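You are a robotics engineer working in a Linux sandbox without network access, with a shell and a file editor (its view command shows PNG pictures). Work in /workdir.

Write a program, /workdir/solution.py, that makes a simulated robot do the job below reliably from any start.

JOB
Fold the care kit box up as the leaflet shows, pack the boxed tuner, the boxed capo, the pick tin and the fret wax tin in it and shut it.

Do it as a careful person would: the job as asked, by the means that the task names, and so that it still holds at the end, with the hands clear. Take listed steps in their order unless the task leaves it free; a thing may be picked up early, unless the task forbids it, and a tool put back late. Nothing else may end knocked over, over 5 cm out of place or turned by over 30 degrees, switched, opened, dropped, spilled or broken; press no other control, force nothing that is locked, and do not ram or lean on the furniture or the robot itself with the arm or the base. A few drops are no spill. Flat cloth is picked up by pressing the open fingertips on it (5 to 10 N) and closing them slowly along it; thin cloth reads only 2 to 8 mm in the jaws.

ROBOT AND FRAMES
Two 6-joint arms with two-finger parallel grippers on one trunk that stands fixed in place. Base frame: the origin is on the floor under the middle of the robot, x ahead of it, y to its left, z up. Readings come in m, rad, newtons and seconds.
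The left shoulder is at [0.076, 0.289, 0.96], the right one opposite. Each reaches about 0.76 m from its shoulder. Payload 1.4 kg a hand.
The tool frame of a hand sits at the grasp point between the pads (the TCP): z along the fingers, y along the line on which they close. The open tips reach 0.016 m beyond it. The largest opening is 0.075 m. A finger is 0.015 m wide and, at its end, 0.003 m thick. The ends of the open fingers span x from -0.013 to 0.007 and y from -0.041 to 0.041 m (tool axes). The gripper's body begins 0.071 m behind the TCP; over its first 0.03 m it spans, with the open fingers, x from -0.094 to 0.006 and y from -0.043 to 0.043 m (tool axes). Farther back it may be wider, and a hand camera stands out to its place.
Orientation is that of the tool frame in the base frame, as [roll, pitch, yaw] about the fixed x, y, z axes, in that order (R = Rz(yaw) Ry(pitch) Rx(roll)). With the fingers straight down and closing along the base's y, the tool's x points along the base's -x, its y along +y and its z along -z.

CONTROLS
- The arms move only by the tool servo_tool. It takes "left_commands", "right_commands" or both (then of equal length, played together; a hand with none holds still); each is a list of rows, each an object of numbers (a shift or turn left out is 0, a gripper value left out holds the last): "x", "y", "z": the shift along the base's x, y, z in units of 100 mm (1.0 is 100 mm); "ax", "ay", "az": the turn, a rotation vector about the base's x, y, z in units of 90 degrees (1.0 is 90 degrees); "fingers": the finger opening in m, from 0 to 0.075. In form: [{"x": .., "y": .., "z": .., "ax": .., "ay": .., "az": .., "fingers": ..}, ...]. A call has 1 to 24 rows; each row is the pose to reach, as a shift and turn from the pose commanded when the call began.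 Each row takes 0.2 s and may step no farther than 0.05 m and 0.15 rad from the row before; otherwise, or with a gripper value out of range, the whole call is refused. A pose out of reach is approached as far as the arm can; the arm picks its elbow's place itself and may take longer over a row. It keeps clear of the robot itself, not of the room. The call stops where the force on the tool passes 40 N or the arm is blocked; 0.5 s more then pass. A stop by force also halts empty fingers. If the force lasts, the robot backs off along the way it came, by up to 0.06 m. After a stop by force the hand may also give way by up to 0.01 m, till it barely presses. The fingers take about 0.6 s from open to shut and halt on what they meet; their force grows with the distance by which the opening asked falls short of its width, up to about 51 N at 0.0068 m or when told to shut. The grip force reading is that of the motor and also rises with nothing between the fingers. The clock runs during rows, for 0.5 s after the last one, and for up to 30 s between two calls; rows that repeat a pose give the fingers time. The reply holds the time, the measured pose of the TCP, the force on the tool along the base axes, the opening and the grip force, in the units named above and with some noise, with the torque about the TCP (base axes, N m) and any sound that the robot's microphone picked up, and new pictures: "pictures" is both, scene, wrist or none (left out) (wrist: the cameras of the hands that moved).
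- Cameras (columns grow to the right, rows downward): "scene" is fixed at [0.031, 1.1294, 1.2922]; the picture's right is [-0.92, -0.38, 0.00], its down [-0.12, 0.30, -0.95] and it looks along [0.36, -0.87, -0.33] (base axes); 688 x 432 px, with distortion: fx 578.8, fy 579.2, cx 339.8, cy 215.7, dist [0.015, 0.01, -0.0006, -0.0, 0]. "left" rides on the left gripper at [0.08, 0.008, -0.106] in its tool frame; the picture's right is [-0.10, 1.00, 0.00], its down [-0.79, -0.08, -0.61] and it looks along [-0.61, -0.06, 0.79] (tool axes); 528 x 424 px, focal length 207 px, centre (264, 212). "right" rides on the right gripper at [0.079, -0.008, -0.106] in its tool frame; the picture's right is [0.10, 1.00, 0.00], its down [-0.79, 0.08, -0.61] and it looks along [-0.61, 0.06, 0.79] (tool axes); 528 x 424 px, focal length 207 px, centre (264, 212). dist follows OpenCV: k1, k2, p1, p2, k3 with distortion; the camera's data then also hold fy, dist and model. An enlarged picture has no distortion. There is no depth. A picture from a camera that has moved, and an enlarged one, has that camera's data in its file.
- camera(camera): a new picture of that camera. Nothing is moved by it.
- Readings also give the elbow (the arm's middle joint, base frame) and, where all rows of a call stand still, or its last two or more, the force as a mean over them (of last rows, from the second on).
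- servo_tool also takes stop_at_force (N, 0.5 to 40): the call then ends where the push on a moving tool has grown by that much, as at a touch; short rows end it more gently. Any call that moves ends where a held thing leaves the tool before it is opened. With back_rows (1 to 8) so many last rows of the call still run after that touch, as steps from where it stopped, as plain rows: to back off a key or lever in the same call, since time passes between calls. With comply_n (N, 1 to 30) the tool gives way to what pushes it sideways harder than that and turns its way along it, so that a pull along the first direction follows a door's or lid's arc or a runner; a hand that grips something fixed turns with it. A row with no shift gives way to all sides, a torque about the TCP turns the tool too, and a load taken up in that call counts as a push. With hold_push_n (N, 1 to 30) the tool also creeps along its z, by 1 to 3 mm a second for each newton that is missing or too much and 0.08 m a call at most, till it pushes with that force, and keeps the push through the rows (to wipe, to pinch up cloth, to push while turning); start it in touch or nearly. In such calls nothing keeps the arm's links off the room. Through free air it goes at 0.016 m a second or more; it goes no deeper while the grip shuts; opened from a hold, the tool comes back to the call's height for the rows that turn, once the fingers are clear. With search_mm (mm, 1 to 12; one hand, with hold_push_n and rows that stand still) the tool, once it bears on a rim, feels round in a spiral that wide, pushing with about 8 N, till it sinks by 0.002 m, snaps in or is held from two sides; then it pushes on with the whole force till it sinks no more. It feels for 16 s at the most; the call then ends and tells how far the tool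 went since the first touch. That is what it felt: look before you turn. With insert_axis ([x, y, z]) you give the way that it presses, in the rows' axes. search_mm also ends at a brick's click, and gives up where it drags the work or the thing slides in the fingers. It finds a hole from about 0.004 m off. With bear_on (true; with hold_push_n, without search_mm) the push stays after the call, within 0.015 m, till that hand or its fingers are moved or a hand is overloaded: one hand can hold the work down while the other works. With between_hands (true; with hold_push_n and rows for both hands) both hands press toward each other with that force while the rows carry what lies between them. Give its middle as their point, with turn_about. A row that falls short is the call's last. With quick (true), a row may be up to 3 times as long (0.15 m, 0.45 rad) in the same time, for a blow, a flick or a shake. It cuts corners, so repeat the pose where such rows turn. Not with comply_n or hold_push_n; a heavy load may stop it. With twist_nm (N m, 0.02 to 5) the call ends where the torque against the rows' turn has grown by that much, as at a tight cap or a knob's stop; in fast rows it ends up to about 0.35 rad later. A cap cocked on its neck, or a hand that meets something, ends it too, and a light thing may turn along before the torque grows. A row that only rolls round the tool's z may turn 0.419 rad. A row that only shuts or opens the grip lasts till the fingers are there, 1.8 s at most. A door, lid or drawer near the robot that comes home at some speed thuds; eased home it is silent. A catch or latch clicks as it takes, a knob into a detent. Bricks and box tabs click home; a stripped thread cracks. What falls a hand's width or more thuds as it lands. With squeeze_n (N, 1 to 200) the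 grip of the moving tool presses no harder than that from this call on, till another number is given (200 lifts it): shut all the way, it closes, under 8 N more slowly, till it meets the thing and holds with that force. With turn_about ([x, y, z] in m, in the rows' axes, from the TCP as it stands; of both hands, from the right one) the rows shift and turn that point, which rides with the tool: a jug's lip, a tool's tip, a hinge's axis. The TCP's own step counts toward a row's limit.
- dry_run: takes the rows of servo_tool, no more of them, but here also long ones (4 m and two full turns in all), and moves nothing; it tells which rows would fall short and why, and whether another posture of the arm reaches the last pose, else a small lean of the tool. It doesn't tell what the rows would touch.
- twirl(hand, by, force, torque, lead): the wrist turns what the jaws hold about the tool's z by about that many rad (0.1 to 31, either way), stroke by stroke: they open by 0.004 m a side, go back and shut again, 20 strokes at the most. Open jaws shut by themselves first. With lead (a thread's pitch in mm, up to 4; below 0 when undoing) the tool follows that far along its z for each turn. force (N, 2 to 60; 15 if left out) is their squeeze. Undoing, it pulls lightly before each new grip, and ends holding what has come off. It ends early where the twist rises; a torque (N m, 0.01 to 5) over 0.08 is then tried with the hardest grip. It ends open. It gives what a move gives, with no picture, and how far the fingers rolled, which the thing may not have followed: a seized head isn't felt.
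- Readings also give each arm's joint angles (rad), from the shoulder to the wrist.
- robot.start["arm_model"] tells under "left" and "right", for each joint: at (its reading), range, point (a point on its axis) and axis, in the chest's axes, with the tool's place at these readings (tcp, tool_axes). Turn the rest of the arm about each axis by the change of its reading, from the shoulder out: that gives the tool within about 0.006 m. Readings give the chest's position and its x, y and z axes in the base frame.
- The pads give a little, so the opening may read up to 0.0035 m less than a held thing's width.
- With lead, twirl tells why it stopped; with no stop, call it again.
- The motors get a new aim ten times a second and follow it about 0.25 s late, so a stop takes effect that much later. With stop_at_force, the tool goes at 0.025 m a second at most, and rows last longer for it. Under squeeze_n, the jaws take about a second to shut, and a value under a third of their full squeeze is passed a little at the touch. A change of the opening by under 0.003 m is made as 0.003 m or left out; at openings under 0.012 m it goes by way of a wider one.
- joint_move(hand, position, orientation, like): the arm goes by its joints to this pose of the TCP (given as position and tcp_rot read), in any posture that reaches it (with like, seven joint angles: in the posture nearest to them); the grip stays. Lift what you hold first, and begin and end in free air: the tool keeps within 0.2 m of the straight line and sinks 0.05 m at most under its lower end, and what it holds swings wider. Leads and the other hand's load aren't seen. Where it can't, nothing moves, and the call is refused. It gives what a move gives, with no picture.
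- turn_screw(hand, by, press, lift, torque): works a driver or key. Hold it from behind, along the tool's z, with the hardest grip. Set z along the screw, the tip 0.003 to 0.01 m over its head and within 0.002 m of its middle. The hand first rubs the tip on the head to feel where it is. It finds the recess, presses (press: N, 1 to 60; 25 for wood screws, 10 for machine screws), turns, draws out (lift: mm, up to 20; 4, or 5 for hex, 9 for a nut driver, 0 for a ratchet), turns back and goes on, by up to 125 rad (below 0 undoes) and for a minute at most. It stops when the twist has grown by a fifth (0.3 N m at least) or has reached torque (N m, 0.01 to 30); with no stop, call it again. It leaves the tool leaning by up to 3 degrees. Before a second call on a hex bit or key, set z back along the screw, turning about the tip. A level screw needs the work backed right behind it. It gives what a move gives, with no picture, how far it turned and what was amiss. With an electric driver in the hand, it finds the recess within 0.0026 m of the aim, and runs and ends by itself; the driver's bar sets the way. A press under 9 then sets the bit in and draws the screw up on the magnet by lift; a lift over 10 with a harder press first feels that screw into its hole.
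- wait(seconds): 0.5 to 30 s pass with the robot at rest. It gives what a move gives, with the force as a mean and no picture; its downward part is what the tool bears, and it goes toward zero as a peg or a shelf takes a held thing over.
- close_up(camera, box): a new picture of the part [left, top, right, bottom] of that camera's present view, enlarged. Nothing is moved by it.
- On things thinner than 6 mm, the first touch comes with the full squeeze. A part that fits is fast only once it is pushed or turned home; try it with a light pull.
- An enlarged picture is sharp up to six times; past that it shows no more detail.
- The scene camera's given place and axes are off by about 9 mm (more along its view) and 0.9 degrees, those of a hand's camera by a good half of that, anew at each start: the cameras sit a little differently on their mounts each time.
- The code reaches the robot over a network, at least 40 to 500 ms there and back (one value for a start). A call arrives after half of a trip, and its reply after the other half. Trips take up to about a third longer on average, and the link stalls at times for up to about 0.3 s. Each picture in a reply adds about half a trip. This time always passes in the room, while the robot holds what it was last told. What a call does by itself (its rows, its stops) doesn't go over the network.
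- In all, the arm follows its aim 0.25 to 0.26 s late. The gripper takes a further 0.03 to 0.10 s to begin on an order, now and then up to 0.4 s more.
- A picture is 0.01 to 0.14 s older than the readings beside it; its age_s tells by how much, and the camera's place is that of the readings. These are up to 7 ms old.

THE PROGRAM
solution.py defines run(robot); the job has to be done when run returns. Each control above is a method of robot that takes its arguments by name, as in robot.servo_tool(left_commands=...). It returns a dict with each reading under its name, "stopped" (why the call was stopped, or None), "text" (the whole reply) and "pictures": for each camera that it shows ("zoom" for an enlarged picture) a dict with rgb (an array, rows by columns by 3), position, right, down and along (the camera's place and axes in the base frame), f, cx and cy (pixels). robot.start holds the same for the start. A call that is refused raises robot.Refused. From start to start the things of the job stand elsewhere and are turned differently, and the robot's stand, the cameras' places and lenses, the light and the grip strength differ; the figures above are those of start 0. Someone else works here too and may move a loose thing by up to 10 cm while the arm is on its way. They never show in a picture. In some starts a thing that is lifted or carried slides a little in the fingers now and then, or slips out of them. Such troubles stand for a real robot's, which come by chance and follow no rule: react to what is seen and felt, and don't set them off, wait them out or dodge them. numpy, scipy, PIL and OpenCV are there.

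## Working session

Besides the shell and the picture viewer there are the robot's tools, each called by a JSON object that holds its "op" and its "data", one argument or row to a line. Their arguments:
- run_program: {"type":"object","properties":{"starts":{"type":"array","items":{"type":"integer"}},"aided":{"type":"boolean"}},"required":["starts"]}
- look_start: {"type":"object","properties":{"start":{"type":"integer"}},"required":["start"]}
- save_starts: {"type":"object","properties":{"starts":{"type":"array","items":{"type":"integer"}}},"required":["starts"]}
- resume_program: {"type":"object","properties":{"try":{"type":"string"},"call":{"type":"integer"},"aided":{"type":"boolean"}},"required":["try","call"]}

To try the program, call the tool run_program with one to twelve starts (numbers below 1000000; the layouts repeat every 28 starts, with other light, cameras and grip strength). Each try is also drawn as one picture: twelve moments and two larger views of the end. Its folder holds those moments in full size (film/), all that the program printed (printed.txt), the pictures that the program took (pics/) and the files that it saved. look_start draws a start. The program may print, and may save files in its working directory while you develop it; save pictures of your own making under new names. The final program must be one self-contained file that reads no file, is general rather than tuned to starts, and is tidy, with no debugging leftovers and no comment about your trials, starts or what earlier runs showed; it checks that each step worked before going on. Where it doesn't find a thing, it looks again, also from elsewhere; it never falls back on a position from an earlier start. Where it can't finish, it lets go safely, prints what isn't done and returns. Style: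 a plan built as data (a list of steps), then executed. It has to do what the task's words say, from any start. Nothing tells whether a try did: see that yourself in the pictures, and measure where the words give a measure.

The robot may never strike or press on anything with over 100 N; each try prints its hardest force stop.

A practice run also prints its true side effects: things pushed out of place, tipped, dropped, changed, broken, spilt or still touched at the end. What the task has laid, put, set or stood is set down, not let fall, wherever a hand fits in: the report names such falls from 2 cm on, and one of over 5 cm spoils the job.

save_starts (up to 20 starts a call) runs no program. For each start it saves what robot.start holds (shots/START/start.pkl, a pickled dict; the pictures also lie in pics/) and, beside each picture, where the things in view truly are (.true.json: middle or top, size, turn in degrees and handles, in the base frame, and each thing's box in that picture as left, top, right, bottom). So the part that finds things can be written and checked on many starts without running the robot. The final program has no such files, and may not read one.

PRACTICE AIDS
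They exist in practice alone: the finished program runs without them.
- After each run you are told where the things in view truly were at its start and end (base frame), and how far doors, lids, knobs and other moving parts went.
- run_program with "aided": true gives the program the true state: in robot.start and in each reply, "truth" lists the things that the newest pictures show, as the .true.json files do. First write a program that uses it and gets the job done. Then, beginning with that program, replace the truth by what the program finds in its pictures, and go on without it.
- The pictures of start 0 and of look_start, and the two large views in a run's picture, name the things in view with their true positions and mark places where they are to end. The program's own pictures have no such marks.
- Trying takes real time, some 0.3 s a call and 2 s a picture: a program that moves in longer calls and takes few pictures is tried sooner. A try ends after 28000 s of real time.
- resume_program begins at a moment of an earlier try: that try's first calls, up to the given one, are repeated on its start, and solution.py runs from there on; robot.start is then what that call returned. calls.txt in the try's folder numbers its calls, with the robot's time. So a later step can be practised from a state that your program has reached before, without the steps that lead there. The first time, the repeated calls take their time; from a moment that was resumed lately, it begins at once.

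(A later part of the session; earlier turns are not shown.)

```bash
cd /workdir; wc -l src/*.py; cat src/a_math.py src/b_card.py
```

```text
  105 src/a_math.py
  109 src/b_card.py
  239 src/c_see.py
  138 src/d_rig.py
  195 src/e_job.py
  321 src/f_fold.py
  140 src/g_pack.py
   54 src/h_plan.py
 1301 total
"""Folds the care kit box, packs the four goods in it and shuts it."""
import copy
import heapq
import itertools
from collections import namedtuple
import cv2
import numpy as np
from scipy.spatial import ConvexHull
from scipy.spatial.distance import cdist
from scipy.spatial.transform import Rotation,Slerp
SIDE={'left':1,'right':-1}
OTHER={'left':'right','right':'left'}
X,Y,Z=np.eye(3)
DOWN=np.diag([-1.,1.,-1.])
TABLE_Z=0.74
BOARD_Z=0.753
BOARD_HALF=np.array([0.17,0.39])
HALF=0.0015
TIP=0.016
OPEN=0.075
class Trouble(Exception):
    """A step could not be done."""
class OutOfReach(Trouble):
    """No posture of the arms will do for a step."""
def vec(*a): return np.array(a,float)
def cos(degrees): return np.cos(np.radians(degrees))
def sin(degrees): return np.sin(np.radians(degrees))
def corners(*values): return np.array(list(itertools.product(*values)),float)
def unit(v): return v/np.linalg.norm(v)
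def rot(v):
    """Rotation matrix of a rotation vector."""
    x,y,z=v; a=(x*x+y*y+z*z)**0.5
    if a<1e-12: return np.eye(3)
    K=np.array([[0,-z,y],[z,0,-x],[-y,x,0]])/a
    return np.eye(3)+np.sin(a)*K+(1-np.cos(a))*K@K
def turn(axis,degrees): return rot(np.asarray(axis)*np.radians(degrees))
def rotvec(R): return Rotation.from_matrix(R).as_rotvec()
def heading(direction): return np.degrees(np.arctan2(direction[1],direction[0]))
def hand_axes(yaw,lean_x=0,lean_y=0):
    """Fingers down, yawed about the vertical, the wrist leaning so many degrees toward +x and +y."""
    return rot(np.radians([-lean_y,lean_x,0]))@turn(Z,yaw)@DOWN
def solve(residuals,x,sigma,scale,prior=0,rounds=3):
    """Robust Gauss-Newton fit with a Gaussian prior; gives the parameters, residuals and standard deviations."""
    for _ in range(rounds):
        r=residuals(x); J=np.array([(residuals(x+d)-r)*1e3 for d in np.diag(sigma)*1e-3]).T
        w=1/(1+(r/scale)**2)**2/scale**2; H=J.T@(J*w[:,None])+np.eye(len(x))
        x=x-sigma*np.linalg.solve(H,J.T@(w*r)+(x-prior)/sigma)
    return x,residuals(x),np.sqrt(np.diag(np.linalg.inv(H)))*sigma
JOINT_LOW=vec(-2.583,-1.535,0.035,-1.535,0.035,-2.059)
JOINT_HIGH=vec(3.019,2.059,3.054,1.535,3.106,2.059)
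WRIST=vec(-0.044,0,-0.1663)
STIFF=vec(300,345,350,25,14,14)
GIVE=vec(0.28,0.46,0.24,0.18,0.05,0.23)
FLEX=vec(0.001,0.0012,0.0016,0.0125,0.022,0.01)
DEAD=np.radians([0.15,0.35,0.35,0.45,0.45,0.5])
def inverse(h,p,R):
    """Joint angles for a tool pose, and how far they stay from the arm's limits."""
    s=SIDE[h]; W=p+R@WRIST-vec(0.06,0.3*s,0.96); a=np.arctan2(W[1],W[0]); M=rot(-a*Z)@R@DOWN
    tilt=-np.arcsin(np.clip(M[1,2],-1,1)); pitch=np.arctan2(M[0,2],M[2,2]); roll=np.arctan2(M[1,0],M[1,1])
    u=np.hypot(W[0],W[1])-0.02+0.074*np.sin(pitch); v=W[2]+0.074*np.cos(pitch)
    upper,fore=0.264,np.hypot(0.245,0.06); d=np.hypot(u,v)
    bend=np.arccos(np.clip((d*d-upper**2-fore**2)/(2*upper*fore),-1,1))
    shoulder=np.arctan2(u,v)-np.arctan2(fore*np.sin(bend),upper+fore*np.cos(bend)); elbow=bend+np.arctan2(0.06,0.245)
    q=vec(-s*a,shoulder,elbow,pitch-shoulder-elbow+np.pi,np.pi/2+s*tilt,s*roll)
    return q,min(np.min(q-JOINT_LOW),np.min(JOINT_HIGH-q),(upper+fore-d)*10)
def chain(h,q):
    """Tool pose, and the joints' axes and places, at these joint angles."""
    s=SIDE[h]; A=rot(-s*q[0]*Z); foot=vec(0.06,0.3*s,0.96); shoulder=foot+A[:,0]*0.02
    elbow=shoulder+A@rot(q[1]*Y)[:,2]*0.264; knuckle=elbow+A@rot((q[1]+q[2]-np.pi/2)*Y)@[0.245,0,0.06]
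    B=A@rot((q[1]+q[2]+q[3]-np.pi)*Y); wrist=knuckle-B[:,2]*0.074
    C=B@rot(s*(q[4]-np.pi/2)*X); R=C@rot(s*q[5]*Z)@DOWN
    return wrist-R@WRIST,R,np.array([-s*Z,A[:,1],A[:,1],A[:,1],s*B[:,0],s*C[:,2]]),np.array([foot,shoulder,elbow,knuckle,wrist,wrist])
def torques(h,q,force,at):
    """Joint torques of a force at a point given in tool axes."""
    p,R,axes,joints=chain(h,q)
    return np.sum(axes*np.cross(p+R@at-joints,force),1)
def weight_torques(h,q):
    """Joint torques of the arm's own weight."""
    p,R,axes,j=chain(h,q); out=np.zeros(6)
    for last,mass,at in((2,1.4,(j[1]+j[2])/2),(3,1.0,(j[2]+j[3])/2),(3,0.45,j[3]),(4,0.4,j[4]),(6,0.8,p+R@[-0.03,0,-0.1])):
        out[:last]+=np.sum(axes*np.cross(at-j,-9.81*mass*Z),1)[:last]
    return out
class Arm:
    """How an arm's true pose differs from its readings: joint offsets, a shift, and its camera's mount and lens."""
    SIGMA=np.r_[0.01,0.012,0.012,0.055,0.03,0.05,0.0025,0.0025,0.002,[0.004]*3,[0.007]*3,0.005]
    PRIOR=np.r_[0,-0.014,0,0.02,0,0,0.002,np.zeros(8),0.004]
    def __init__(self,h):
        self.h=h; self.x=self.PRIOR.copy(); self.board_tint=vec(0,-0.12)
        self.home=vec(0.42,0.29*SIDE[h],0.8); q=inverse(h,self.home,DOWN)[0]; self.home_angles=self.bent(q,q)
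    def shift(self,x):
        """The shift that goes with the joint offsets: the readings are nearly true straight ahead of the shoulder."""
        return x[6:9]+self.home-chain(self.h,self.home_angles+x[:6])[0]
    def bent(self,q,command):
        """Joint angles with the give under the arm's weight and under the load that the servo error tells."""
        e=q-command
        return q+FLEX*weight_torques(self.h,q)+GIVE*(e-np.clip(e,-DEAD,DEAD))
    def pose(self,bent,x=None):
        x=self.x if x is None else x
        p,R=chain(self.h,bent+x[:6])[:2]
        return p+self.shift(x),R
    def aim(self,p,R,force,at):
        """Joint readings at which the tool truly stands at p, R, and the commands for it to exert the force there."""
        q,margin=inverse(self.h,p-self.shift(self.x),R); lead=torques(self.h,q,force,at)/STIFF
        q=q-self.x[:6]-FLEX*weight_torques(self.h,q)+GIVE*lead
        return q,q+lead,margin
def both_sides(points): return list(points)+[(-x,y) for x,y in reversed(points)]
class Panel:
    """A flat part of the blank; its outline is in the axes of the unfolded blank."""
    def __init__(self,parent,crease,outward,outline):
        self.parent=parent; self.outline=np.c_[np.array(outline)/1000,np.zeros(len(outline))]
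        self.crease=vec(*crease,0)/1000; self.outward=vec(*outward,0); self.axis=np.cross(self.outward,Z)
        points,normals=[],[]
        for a,b in zip(self.outline,np.roll(self.outline,-1,0)):
            n=int(np.linalg.norm(b-a)/0.005)
            points+=[a+(b-a)*(i+0.5)/n for i in range(n)]; normals+=[unit(np.cross(b-a,Z))]*n
        self.points,self.normals=np.array(points),np.array(normals)
        self.bounds=ConvexHull(self.outline[:,:2]).equations
    def covers(self,points,margin=0.0): return (points[:,:2]@self.bounds[:,:2].T+self.bounds[:,2]<margin).all(1)
def make_panels():
    """The blank in mm: x across it, y toward the front wall, origin in the middle of the base."""
    P={'base':Panel(None,(0,0),(0,1),both_sides([(86.5,-76.6),(86.5,76.5)])),
       'W':Panel('base',(0,76.5),(0,1),both_sides([(86.8,76.5),(86.8,124.6)])),
       'T':Panel('W',(0,124.6),(0,1),both_sides([(83,124.6),(83,131.6)])),
       'I':Panel('T',(0,131.6),(0,1),both_sides([(81.7,131.6),(81.7,177),(64,177),(62,180),(31,180),(29,177)])),
       'B':Panel('base',(0,-76.6),(0,-1),both_sides([(86.5,-124.6),(86.5,-76.6)])),
       'L':Panel('B',(0,-124.6),(0,-1),both_sides([(83,-268),(83,-124.6)])),
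       'LF':Panel('L',(0,-267.8),(0,-1),both_sides([(65.5,-307.8),(77.5,-267.8)]))}
    wing=[(82,-261.5),(122,-246),(122,-174.5),(113.6,-158.3),(106.3,-146.3),(98,-137.7),(90,-132.7),(82,-131.3)]
    for n,s in(('F',1),('N',-1)):
        def mirrored(points,s=s): return [(s*x,y) for x,y in points][::s]
        P[n]=Panel('base',(s*86.5,0),(s,0),mirrored([(86.5,-73.6),(134.4,-73.6),(134.4,73.6),(86.5,73.6)]))
        P[n+'F']=Panel(n,(0,73.2),(0,1),mirrored([(89.5,73.2),(132.5,73.2),(132.5,113.5),(122,133.1),(89.5,133.1)]))
        P[n+'B']=Panel(n,(0,-73.2),(0,-1),mirrored([(89.5,-129.3),(122.5,-129.3),(132.5,-109),(132.5,-73.2),(89.5,-73.2)]))
        P[n+'W']=Panel('L',(s*82,0),(s,0),mirrored(wing))
    return P
PANELS=make_panels()
LOCKED={'W':90,'T':80,'I':99,'F':89,'N':89,'FF':90,'NF':90}
def panel_frames(R,t,angles):
    """For every panel, the rotation and shift from the unfolded blank's axes into the room."""
    frames={'base':(R,t)}
    for name,panel in PANELS.items():
        if panel.parent:
            R,t=frames[panel.parent]; fold=turn(panel.axis,angles.get(name,0))
            frames[name]=(R@fold,t+R@(panel.crease-fold@panel.crease))
    return frames
def placed(frames,names,points):
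    out=np.empty_like(points)
    for name in set(names):
        k=names==name; out[k]=points[k]@frames[name][0].T+frames[name][1]
    return out
def flat_outline():
    """Points and normals of the flat blank's outline, at the board's level."""
    points=np.concatenate([panel.points for panel in PANELS.values()]); normals=np.concatenate([panel.normals for panel in PANELS.values()])
    outer=~np.any([panel.covers(points+normals*0.008,0.002) for panel in PANELS.values()],0)
    return points[outer][::3]+Z*BOARD_Z,normals[outer][::3]
class Swing:
    """The plane in which a flap turns, so many mm along its crease."""
    def __init__(self,frames,name,along):
        panel=PANELS[name]; R,t=frames[panel.parent]
        self.origin=t+R@(panel.crease+np.abs(panel.axis)*along/1000); self.out,self.up,self.axis=R@panel.outward,R[:,2],R@panel.axis
    def ray(self,angle): return self.out*cos(angle)+self.up*sin(angle)
    def way(self,angle): return self.ray(angle+90)
    def back(self,angle,radius): return self.origin+self.ray(angle)*radius-self.way(angle)*HALF
class Board:
    """The packing board, which lies on the table."""
    def __init__(self,x,y,yaw): self.yaw,self.R,self.t=yaw,turn(Z,yaw),vec(x,y,0)
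    def local(self,points): return (points-self.t)@self.R
    def beyond(self,points):
        """How far points lie outside the board's edge; below zero over the board."""
        return np.max(np.abs(self.local(points)[...,:2])-BOARD_HALF,-1)
    def level(self,points,margin=0.0): return np.where(self.beyond(points)<margin,BOARD_Z,TABLE_Z)
    def leaflet_gap(self,balls):
        """How far the balls stay from the place behind the board where the leaflet leans."""
        x,y,z=self.local(balls[:,:3]).T
        return np.min(np.maximum(0.18+0.45*(z-TABLE_Z)-0.9*x,np.abs(y)-0.25)-balls[:,3])
    def outline(self,camera):
        """Points and normals of the board's edge as a camera sees it, in the board's axes."""
        along=np.linspace(-0.95,0.95,20); eye=self.local(camera.t); points,normals=[],[]
        for normal in(X,-X,Y,-Y):
            edge=(normal+np.outer(along,np.cross(Z,normal)))*vec(*BOARD_HALF,0)
            points.append(edge+Z*(TABLE_Z if (eye-edge[0])@normal>0 else BOARD_Z)); normals+=[normal]*len(along)
        return np.concatenate(points),np.array(normals)
    def rests(self,point,solid):
        """Heights and tips with which a solid can rest here: on the board, on the table, or leaning on the edge."""
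        local=self.local(point); k=np.argmax(np.abs(local[:2])-BOARD_HALF); out=self.R[:,k]*np.sign(local[k])
        beyond,reach,high=self.beyond(point),np.max(solid@out),np.max(solid[:,2])
        if beyond<0.005: yield BOARD_Z+high,np.eye(3)
        if beyond>reach-0.005: yield TABLE_Z+high,np.eye(3)
        if -0.002<beyond<reach+0.006:
            slope=min(0.6,(BOARD_Z-TABLE_Z)/(reach+max(0,beyond-0.3*high)))
            yield TABLE_Z+reach*slope+high*np.sqrt(1-slope**2),rot(np.cross(Z,out)*np.arcsin(slope))
class Good:
    """One of the things to pack: its size in mm, how much a tint speaks for it, and its pose once it has been seen."""
    def __init__(self,name,size,colour):
        self.name,self.half,self.colour=name,vec(*size)/2000,colour; self.round=size[0]==size[1]; self.p,self.R=None,np.eye(3)
        ring=[(cos(a),sin(a)) for a in range(0,360,10)] if self.round else corners((1,-1),(1,-1))
        self.solid=np.array([(x,y,z) for x,y in ring for z in(1,-1)])*self.half
        self.radius=np.hypot(*self.solid[0,:2])
    def points(self): return self.p+self.solid@self.R.T
    def postures(self):
        """Ways for the good to lie on a level top, and how unlikely they are."""
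        yaws=[turn(Z,a) for a in range(0,180,30)]
        if self.round: return [(0,np.eye(3))]+[(0.8,yaw@turn(X,90)) for yaw in yaws]
        return [(0,yaw) for yaw in yaws]+[(0.8,yaw@turn(axis,90)) for yaw in yaws for axis in(X,Y)]
    def gap(self,balls):
        local=np.abs((balls[:,:3]-self.p)@self.R)
        if self.round: local=np.c_[np.hypot(local[:,0],local[:,1]),np.zeros(len(local)),local[:,2]]
        return np.min(np.linalg.norm(np.maximum(local-self.half,0),axis=1)-balls[:,3])
def make_goods():
    goods=[Good('boxed tuner',(60,42,22),lambda red,blue:np.minimum(blue,-1.5*red)/0.2),
           Good('boxed capo',(66,36,18),lambda red,blue:(red+0.8*blue)/0.2),
           Good('pick tin',(48,48,17),lambda red,blue:(-blue-0.22)/0.2),
           Good('fret wax tin',(44,44,18),lambda red,blue:(-red-np.maximum(blue,0))/0.13)]
    return {good.name:good for good in goods}
```

```bash
cd /workdir; cat src/d_rig.py
```

```text
class Goal:
    """A true tool pose with an opening, and a force that the tool is to exert at a point in its own axes."""
    def __init__(self,p,R,opening,force=(0,0,0),at=(0,0,TIP)):
        self.p,self.R,self.opening,self.force,self.at=np.array(p,float),R,opening,np.array(force,float),np.array(at,float)
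    def but(self,**changes): return Goal(**{**vars(self),**changes})
    def shifted(self,d): return self.but(p=self.p+d)
    def eased(self): return self.but(force=(0,0,0))
    def raised(self,height): return self.eased().shifted(Z*height)
    def backed(self,distance): return self.eased().shifted(-self.R[:,2]*distance)
    def toward(self,o,u):
        def mix(a,b): return a+(b-a)*u
        return Goal(mix(self.p,o.p),rot(rotvec(o.R@self.R.T)*u)@self.R,o.opening,mix(self.force,o.force),mix(self.at,o.at))
    def gap(self,o): return np.linalg.norm(o.p-self.p)+0.001*np.linalg.norm(o.force-self.force),np.linalg.norm(rotvec(o.R@self.R.T))
def finger_end(R,opening,finger):
    """In tool axes, the lowest spot on the end of one finger (+1 or -1 along the tool's y, 0 for the middle)."""
    return vec(-0.002-0.006*np.tanh(R[2,0]*12),finger*opening/2,TIP)
def tip_goal(point,R,opening=0.0,finger=0,force=(0,0,0)):
    """The goal that puts a finger's end at a point."""
    at=finger_end(R,opening,finger)
    return Goal(point-R@at,R,opening,force,at)
TRIM=vec(0.04,0.04,0.04,0.08,0.11,0.11)
class Rig:
    """Both arms, moved and read in true coordinates."""
    def __init__(self,robot):
        self.robot,self.reply=robot,robot.start; self.arms={h:Arm(h) for h in SIDE}
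        self.command={h:self.read(h) for h in SIDE}; self.trim={h:np.zeros(6) for h in SIDE}
        self.goal={h:Goal(*self.pose(h),OPEN) for h in SIDE}; self.carrying=False; self.heard=''
    def read(self,h): return np.array(self.reply[h+'_position']),Rotation.from_euler('xyz',self.reply[h+'_tcp_rot']).as_matrix()
    def opening(self,h): return self.reply[h+'_opening']
    def force(self,h): return np.linalg.norm(self.reply[h+'_contact_force'])
    def bent(self,h): return self.arms[h].bent(inverse(h,*self.read(h))[0],inverse(h,*self.command[h])[0])
    def pose(self,h): return self.arms[h].pose(self.bent(h))
    def tip(self,h,finger=0):
        p,R=self.pose(h)
        return p+R@finger_end(R,self.opening(h),finger)
    def view(self,h):
        """The hand camera's picture of the last reply, or else a new one."""
        pictures=self.reply.get('pictures') or {}
        picture=pictures[h] if h in pictures else self.robot.camera(camera=h)['pictures'][h]
        return View(self.arms[h],picture,self.read(h),self.bent(h),self.opening(h),(*self.pose(OTHER[h]),self.opening(OTHER[h])))
    def wait(self,seconds):
        self.reply=self.robot.wait(seconds=seconds); self.heard+=str(self.reply.get('heard',''))
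    def row(self,h,goal,trim):
        _,command,margin=self.arms[h].aim(goal.p,goal.R,goal.force,goal.at)
        if margin<0: raise Trouble(f'the {h} hand cannot reach {goal.p.round(3)}')
        return (*chain(h,command+trim)[:2],goal.opening)
    def move(self,step=0.035,hold=1,look=False,squeeze=None,**paths):
        """Takes each named hand through its goal or list of goals; step is the way made in one row."""
        paths={h:[self.goal[h]]+(g if isinstance(g,list) else [g]) for h,g in paths.items()}; rows={h:[] for h in paths}
        for i in range(1,max(map(len,paths.values()))):
            legs={h:(g[min(i-1,len(g)-1)],g[min(i,len(g)-1)]) for h,g in paths.items()}
            n=max(1,*(int(np.ceil(max(a.gap(b)[0]/step,a.gap(b)[1]/min(0.13,step*8)))) for a,b in legs.values()))
            for h,(a,b) in legs.items():
                for j in range(1,n+1):
                    self.trim[h]=self.trim[h]*max(0,1-a.gap(b)[0]/n/0.03)
                    rows[h].append(self.row(h,a.toward(b,j/n),self.trim[h]))
        for h in paths: self.goal[h]=paths[h][-1]
        return self.play(rows,hold,look,squeeze)
    def settle(self,*hands,look=False):
        """Takes out what the joints' friction has left of the way to the goals."""
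        for h in hands:
            g=self.goal[h]; error=self.arms[h].aim(g.p,g.R,g.force,g.at)[0]-inverse(h,*self.read(h))[0]
            self.trim[h]=self.trim[h]+np.clip(error,-0.03,0.03)*0.8
        return self.play({h:[self.row(h,self.goal[h],self.trim[h])] for h in hands},1,look,None)
    def follow(self,limit=20,within=0.003,loose=vec(0,0,0),**goals):
        """Takes loaded fingertips to their goals, making up for what the load bends the arms, but not along loose."""
        self.goal.update(goals)
        for _ in range(4):
            self.play({h:[self.row(h,g,self.trim[h])] for h,g in goals.items()},1,False,None); there=True
            if max(map(self.force,goals))>limit: return False
            for h,g in goals.items():
                p,R=self.pose(h); miss=g.p+g.R@g.at-p-R@g.at; left=loose*(miss@loose)
                error=inverse(h,g.p-left,g.R)[0]-inverse(h,p,R)[0]
                self.trim[h]=np.clip(self.trim[h]+np.clip(error,-0.03,0.03)*0.7,-TRIM,TRIM)
                there&=np.linalg.norm(miss-left)<within and np.abs(error).max()<0.04
            if there: break
        return True
    def play(self,rows,hold,look,squeeze):
        """Sends rows of commanded poses, split where they step too far; tells whether they all ran."""
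        last={h:(*self.command[h],None) for h in rows}; fine={h:[] for h in rows}
        for poses in zip(*rows.values()):
            legs={h:(Goal(*last[h]),Goal(*pose)) for h,pose in zip(rows,poses)}
            n=max(1,*(int(np.ceil(max(a.gap(b)[0]/0.048,a.gap(b)[1]/0.145))) for a,b in legs.values()))
            for h,(a,b) in legs.items(): fine[h]+=[a.toward(b,(j+1)/n) for j in range(n)]
            last=dict(zip(rows,poses))
        for goals in fine.values(): goals+=[goals[-1]]*hold
        count=max(map(len,fine.values())); first=0
        while first<count:
            call={'pictures':'wrist'} if look and first+24>=count else {}
            if squeeze: call['squeeze_n']=squeeze
            for h,goals in fine.items():
                p,R=self.command[h]
                call[h+'_commands']=[dict(zip(('x','y','z','ax','ay','az','fingers'),map(float,np.r_[(g.p-p)*10,rotvec(g.R@R.T)*2/np.pi,np.clip(g.opening,0,OPEN)]))) for g in goals[first:first+24]]
            self.reply=self.robot.servo_tool(**call); why=self.reply['stopped']; self.heard+=str(self.reply.get('heard',''))
            if why or any('reach' in key for key in self.reply):
                for h in fine: self.command[h]=self.read(h)
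                if why and 'left the tool' in why and not self.carrying:
                    done=int(why.split('row ')[1].split()[0].strip(':')) if 'row ' in why else 24
                    return self.play({h:[(g.p,g.R,g.opening) for g in goals[min(first+done,count)-1:]] for h,goals in fine.items()},0,look,squeeze)
                for h in fine: self.trim[h]=np.zeros(6); self.goal[h]=Goal(*self.pose(h),self.goal[h].opening)
                raise Trouble(why or 'an arm fell short of its path')
            for h,goals in fine.items(): g=goals[first:first+24][-1]; self.command[h]=(g.p,g.R)
            first+=24
def finger_balls():
    """Balls (x, y beyond the pad, z, radius) that fill one finger."""
    balls=[]
    for up in np.arange(0.0015,0.07,0.007):
        back=np.interp(up,[0,0.02,0.055,0.07],[-0.011,-0.027,-0.06,-0.09]); r=np.interp(up,[0,0.028,0.065],[0.0015,0.0036,0.01])
        balls+=[(x,r,TIP-up,r) for x in np.linspace(back+r,0.005-r,int((0.005-back)/(0.006+r))+1)]
    return np.array(balls)
FINGER=finger_balls()
PALM=np.array([(x,y,-0.073,0.017) for x in(-0.08,-0.056,-0.032,-0.008) for y in(-0.03,0,0.03)]+[(-0.044,0,z,0.03) for z in(-0.1,-0.125,-0.15,-0.175)]+[(0.086,0,-0.115,0.026)]+[(x,0,-0.115,0.012) for x in(0,0.02,0.04,0.06)])
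def arm_balls(h,goal):
    """Balls (place and radius) that fill an arm, the fingers' first, and how far the joints stay from their limits."""
    q,margin=inverse(h,goal.p,goal.R); _,_,axes,(_,shoulder,elbow,knuckle,wrist,_)=chain(h,q)
    hand=np.concatenate([FINGER*[1,s,1,1]+[0,s*goal.opening/2,0,0] for s in(1,-1)]+[PALM]); hand[:,:3]=hand[:,:3]@goal.R.T+goal.p
    motor=axes[4]*SIDE[h]; fore=elbow+rot(-axes[1]*0.74)@(knuckle-elbow)*0.28
    rods=((shoulder,elbow,0.04,8),(fore,knuckle,0.04,8),(knuckle-axes[3]*0.02,knuckle+axes[3]*0.02,0.034,2),(wrist+motor*0.035,wrist+motor*0.066,0.033,2),(knuckle,wrist+motor*0.035,0.027,3))
    return np.concatenate([hand]+[np.c_[np.linspace(a,b,n),np.full(n,r)] for a,b,r,n in rods]),margin
def platform_gap(balls):
    beyond=np.maximum(np.c_[balls[:,0]-0.162,np.abs(balls[:,1])-0.43,np.abs(balls[:,2]-0.839)-0.029],0)
    return np.min(np.linalg.norm(beyond,axis=1)-balls[:,3])
def ball_gap(a,b): return np.min(cdist(a[:,:3],b[:,:3])-a[:,3:]-b[:,3])
def card_gap(balls,frames,skip=()):
    gaps=[1]
    for name,(R,t) in frames.items():
        if name not in skip:
            local=(balls[:,:3]-t)@R; outline=PANELS[name].outline
            gaps.append(np.min(np.linalg.norm(local-np.clip(local,outline.min(0),outline.max(0)),axis=1)-balls[:,3])-HALF)
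    return min(gaps)
def joint_path(h,a,b,step):
    """Goals from a to b along which the joints turn evenly."""
    qa,qb=inverse(h,a.p,a.R)[0],inverse(h,b.p,b.R)[0]; n=int(np.abs(qb-qa).max()/step)+1
    return [Goal(*chain(h,qa+(qb-qa)*(i+1)/n)[:2],b.opening) for i in range(n)]
def lifted(h,goal,height):
    """A goal raised toward a height as far as the arm reaches."""
    goals=(goal.raised(z-goal.p[2]) for z in np.arange(height,goal.p[2],-0.012))
    return next((g for g in goals if inverse(h,g.p,g.R)[1]>0.08),goal.eased())
```

```bash
cd /workdir; cat src/e_job.py
```

```text
class Job:
    """What is known of the table, and the moves and looks that all steps share."""
    def __init__(self,robot):
        self.rig=Rig(robot); self.goods=make_goods(); self.angles=dict.fromkeys(PANELS,0.0)
        self.board=None; self.load=None; self.sights={}; self.pictures=[]; self.expect(); self.put_box(0.43,0.08,0)
    def put_box(self,x,y,yaw):
        """Notes the box's place; what lies in it goes along."""
        R,t=turn(Z,yaw),vec(x,y,BOARD_Z+HALF)
        for good in self.lying():
            if PANELS['base'].covers((good.p-self.t)[None]@self.R)[0]: good.p,good.R=t+R@self.R.T@(good.p-self.t),R@self.R.T@good.R
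        self.place,self.R,self.t=vec(x,y,yaw),R,t
    def expect(self,names=(),*shapes):
        """Notes that these panels are about to move, and the shapes they may end in, the likeliest first."""
        self.doubt=names,shapes or({},); self.angles.update(self.doubt[1][0])
    def at(self,x,y,z=0):
        """A point given in mm from the middle of the box's floor."""
        return self.t+self.R@vec(x,y,z)/1000+Z*HALF
    def axes(self,yaw,lean_x=0,lean_y=0): return self.R@hand_axes(yaw,lean_x,lean_y)
    def frames(self,**angles): return panel_frames(self.R,self.t,{**self.angles,**angles})
    def swing(self,name,along,**angles): return Swing(self.frames(**angles),name,along)
    def lying(self,but=None): return [good for good in self.goods.values() if good.p is not None and good is not but]
    def slack(self,balls,margin,but=None):
        """How far an arm stays from its limits, the platform, the leaflet and the goods; it is usable above zero."""
        gaps=[(margin-0.12)/10,platform_gap(balls)-0.028]+[good.gap(balls)-0.002 for good in self.lying(but)]
        return min(gaps+[self.board.leaflet_gap(balls)-0.005] if self.board else gaps)
    def reaches(self,h,*goals,but=None): return all(self.slack(*arm_balls(h,goal),but)>0 for goal in goals)
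    def route(self,h,goal):
        """The lowest way up, across and down to a goal that keeps clear of everything, or else the one that does so best."""
        here=self.rig.goal[h].eased(); frames=self.frames(); other=arm_balls(OTHER[h],self.rig.goal[OTHER[h]])[0]; routes=[]
        def room(g,across):
            balls,margin=arm_balls(h,g); gaps=[(margin-0.03)/5,platform_gap(balls)-0.024,ball_gap(balls,other)-0.029]
            if across:
                for points in self.carried(h,g): balls=np.r_[balls,np.c_[points,np.zeros(len(points))]]
                gaps+=[card_gap(balls,frames)-0.014,np.min(balls[:,2]-balls[:,3])-BOARD_Z-0.015,self.slack(balls,1)+0.004]+[good.gap(balls)-0.012 for good in self.lying()]
            return min(gaps)
        for high in(0.8,0.83,0.86,0.9,0.95,1.0):
            a,b=lifted(h,here,high),lifted(h,goal,high); shares=np.linspace(0,1,int(a.gap(b)[0]/0.02+a.gap(b)[1]/0.1)+2)
            ends=min(room(a,True),room(b,True),room(here.toward(a,0.5),False),room(goal.toward(b,0.5),False))
            for path in[joint_path(h,a,b,0.06)]+[[a.toward(b,u).shifted(-X*bow*sin(180*u)) for u in shares] for bow in(0,0.08,0.15)]:
                across=[lifted(h,g,high) for g in path]; least=min(ends,*(room(g,True) for g in across if ends>-0.01),1)
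                routes.append((least,[a,a]+across[2:-1:3]+[b,b,goal]))
                if least>0: return routes[-1]
        return max(routes,key=lambda route:route[0])
    def travel(self,h,goal,look=False):
        room,path=self.route(h,goal)
        if room<-0.003 and goal.gap(parked(h))[0]>0.01 and not self.load:
            self.park(h); room,path=self.route(h,goal)
        if room<-0.01: raise Trouble(f'the {h} hand has no clear way')
        self.rig.move(**{h:path},step=0.04,look=look)
    def park(self,*hands):
        for h in hands:
            if self.rig.goal[h].gap(parked(h))[0]>0.01: self.travel(h,parked(h))
    def view_from(self,h,goal):
        """Takes a picture from a goal, with the other hand out of the way."""
        self.park(OTHER[h]); self.travel(h,goal); self.rig.move(**{h:goal},look=True)
        return self.rig.view(h)
    def vantages(self,target,distance):
        """Hands and goals from which a point shows ahead of the open fingers, with what it costs to go there."""
        frames=self.frames()
        for h,s in SIDE.items():
            for yaw in range(-135,136,45):
                for lean_x,lean_y in((0,0),(-22,0),(22,0),(0,25),(0,-22),(-20,22),(-35,0)):
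                    R=hand_axes(yaw,lean_x,s*lean_y); goal=Goal(target-R[:,2]*distance,R,OPEN); balls,margin=arm_balls(h,goal)
                    if self.slack(balls,margin)>0.003 and card_gap(balls,frames)>0.025:
                        yield np.hypot(lean_x,lean_y)/40+goal.gap(parked(h))[0]*3+abs(yaw)/150,h,goal
    def outlooks(self,names,distance):
        """Hands and goals for looking at the box, first those from which the angles of these panels show best."""
        frames=self.frames(); middles=[t+R@PANELS[name].outline.mean(0) for name,(R,t) in frames.items() if name in names]
        turned=[(name,self.frames(**{name:self.angles[name]+5})) for name in names]; found=[]
        for cost,h,goal in self.vantages(np.mean(middles or [self.at(0,-30,20)],0),distance):
            mount,mask=self.sights[h]; camera=mount.carried(goal.p,goal.R); edges=card_edges(camera,frames,mask,self.board)
            shows=[np.sum(np.minimum(np.abs(edges.misses(camera,other))/4,1)*(1+edges.on_board)) for name,other in turned]
            found.append((np.sum(np.sqrt(shows))/max(1,len(names))*2+np.sqrt(np.sum(0.2+edges.on_board))-cost,h,goal,camera.t))
        taken=[]
        for _,h,goal,eye in sorted(found,key=lambda f:-f[0]):
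            if all(np.linalg.norm(eye-before)>0.1 for before in taken):
                taken.append(eye)
                yield h,goal
    def carried(self,h,goal):
        """The points of what a hand holds when it stands at a goal."""
        return [goal.p+self.load.solid@goal.R.T] if self.load and self.load.hand==h else []
    def card_fit(self,views):
        solids=[good.points() for good in self.lying()]+[points for h in SIDE for points in self.carried(h,self.rig.goal[h])]
        return CardFit(views,self.board,solids,self.place,self.angles)
    def measure(self,views):
        """Fits the box's place and the angles that are in doubt to pictures; tells whether the box shows."""
        names,guesses=self.doubt
        fixed=[name for name in PANELS if not any(name in family(other) for other in names)]; fits,results=[],[]
        for spans in((),(0.03,),(0.12,0.03)):
            fit=self.card_fit(views)
            for span in spans: fit.search(fixed,span)
            fit.refine(fixed,[],0.008,(10,6,4,3)); fits.append(fit); fit=max(fits,key=lambda f:f.quality(fixed))
            if spans and fit.quality(fixed)>0.77: break
        placed_well=fit.quality(fixed)>0.55
        for guess in guesses:
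            fit.angles={**self.angles,**guess}
            for name in names*(1+(len(names)>1)): fit.scan(name,100 if len(guesses)==1 else 20)
            results.append((fit.score(PANELS),fit.angles))
        fit.angles=max(results,key=lambda result:result[0])[1]
        loose=[name for name in PANELS if name in names or fit.angles[name]>8]; fit.refine(PANELS,loose,0.003,(3,2))
        if placed_well and fit.quality(PANELS)<0.73:
            for name in loose*2: fit.scan(name,30)
        if fit.quality(PANELS)<0.69: return False
        self.put_box(*fit.place); self.angles={**fit.angles,**LOCKED} if fit.angles['W']>78 else fit.angles; self.expect()
        return True
    def inspect(self):
        """Looks at the box from two sides, and from others if need be, for its place and the angles that are in doubt."""
        names=self.doubt[0]
        for distance in(0.1 if names else 0.15,0.21):
            views=[]
            for h,goal in itertools.islice(self.outlooks(names,distance),3):
                views.append(self.view_from(h,goal))
                if len(views)>1 and self.measure(views[-2:]): return
        raise Trouble('the box does not show')
    def confirm(self,h):
        """Makes sure by the hand's picture that the box is still in its place, and corrects that place."""
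        fit=self.card_fit([self.rig.view(h)]); fit.refine(PANELS,[],0.003,(6,4,3)); support=fit.support(PANELS)
        if len(support)<40: return
        if support.mean()<0.55: raise Trouble('the box is not where it was')
        self.put_box(*fit.place)
    def screened(self,view,good,near):
        """Mask of what may hide a good near a point: the hands, and the walls that stand before it."""
        hidden=view.hidden(4); camera=view.camera()
        for name,(R,t) in self.frames().items():
            if self.angles[name]>30 and card_depth(camera,{name:(R,t)},camera.pixels(near+good.solid)).min()<camera.local(near)[2]:
                camera.fill_hull(hidden,PANELS[name].outline@R.T+t)
        return hidden
    def trace(self,view,good):
        """Tells by its outline in a picture whether a good lies flat about where it was put, and corrects its pose."""
        support,p,R=trace_good(good,view,self.screened(view,good,good.p))
        if support>0.72: good.p,good.R=p,R
        return support>0.72
    def spot(self,view,good,near=None):
        """Finds a good by its colour, if near is given only close to that point; tells whether it shows."""
        hidden=view.hidden(4) if near is None else self.screened(view,good,near)
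        found=[f for f in find_good(good,view,self.board,hidden) if f[0]<2.7 and (near is None or np.linalg.norm(f[1]-near)<0.13)]
        if found: _,good.p,good.R=min(found,key=lambda f:f[0])
        return bool(found)
    def glance(self,target,distance,tried):
        """A picture of a point from the nearest vantage that is unlike those tried."""
        for _,h,goal in sorted(self.vantages(target,distance),key=lambda v:v[0]):
            if all(goal.gap(before)[0]>0.08 or goal.gap(before)[1]>1.2 for before in tried):
                tried.append(goal)
                return self.view_from(h,goal)
        return None
    def seek(self,good):
        """Looks for a good where it was last seen, and then all over the table."""
        spots=[self.board.t+self.board.R@vec(x,y,BOARD_Z) for y in(0.34,-0.34,0.1,-0.1) for x in(-0.07,0.07)]; tried=[]
        last,good.p=good.p,None
        if last is not None: spots=[last]*2+sorted(spots,key=lambda spot:np.linalg.norm(spot-last))
        for target in spots+[self.at(0,0)]+spots:
            view=self.glance(target,0.17,tried)
            if view and self.spot(view,good): return
        raise Trouble(f'the {good.name} does not show')
def parked(h): return Goal((0.34,0.42*SIDE[h],0.95),DOWN,OPEN)
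SURVEY=[(0,0.05,0.92,0,0,0),(-0.02,-0.03,0.85,40,-20,-15),(0,0.13,0.85,0,-10,30),(-0.09,0.05,0.84,-70,15,10),(0.08,0,0.84,-90,-28,0),(0,0,0.87,-100,-5,20)]
def survey(job,h):
    """Pictures of the flat blank from postures that differ in every joint; from farther off too, if few of them show it."""
    s=SIDE[h]; views=[]; job.park(OTHER[h])
    for back in(0,0.03,0.06):
        for x,y,z,yaw,lean_x,lean_y in SURVEY:
            wish=Goal((job.t[0]+x-back,job.t[1]-0.04+s*y,z+back),hand_axes(s*yaw,lean_x,s*lean_y),OPEN)
            goals=(wish.toward(wish.but(p=vec(0.38,0.2*s,z+back)),u) for u in np.linspace(0,1,21))
            for goal in itertools.islice((g for g in goals if job.reaches(h,g)),1):
                job.rig.move(**{h:goal},step=0.045,hold=2,look=True); views.append(job.rig.view(h))
        if sum(align(view,job.frames()) is not None for view in views)>4: return views
    raise Trouble(f'the {h} camera does not show the blank well')
def find_blank(job):
    """Finds the flat blank and learns from pictures of it how the arms and their cameras truly stand."""
    rig=job.rig; job.board=None; job.sights={}
    for arm in rig.arms.values(): arm.x=Arm.PRIOR.copy()
    def views():
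        yield [rig.view(h) for h in SIDE]
        for y in(0.1,-0.05,0.25): yield [job.view_from('left' if y>0 else 'right',Goal((0.34,y,1.0),DOWN,OPEN))]
    for pictures in views():
        score,place=max(best_place([view],[flat_outline()],(0.44,0.08,0),(0.2,0.32,27),(0.008,0.008,4.5),0.01) for view in pictures)
        if score>0.08: break
    else: raise Trouble('the blank does not show')
    job.put_box(*place); job.pictures=survey(job,'left')+survey(job,'right')
    for _ in range(2):
        shots=[(view,edges,view.finger_edges()) for view in job.pictures for edges in[align(view,job.frames())] if edges]
        place,miss=calibrate(rig.arms,shots,job.place); job.put_box(*place)
    for h in SIDE: rig.goal[h]=Goal(*rig.pose(h),OPEN); rig.trim[h]=np.zeros(6)
    job.sights={view.arm.h:(view.on_tool(),view.hidden(6,other=False)) for view in job.pictures}
    job.inspect()
    return miss<0.5 and np.all(np.abs(job.place-place)<(0.004,0.004,1.5))
def find_goods(job):
    """Finds the packing board and the four goods."""
    views=[job.glance(vec(job.t[0]-0.02,job.t[1]-0.06+y,BOARD_Z),0.22,[]) for y in(-0.32,0.32)]; views=[view for view in views if view]
    board,score=search_board(job.pictures[::2]+views*2,job.t[:2]-(0,0.05))
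    if score<0.02: return False
    job.board=board
    for good in job.goods.values():
        if not any(job.spot(view,good) for view in views): job.seek(good)
    return True
```

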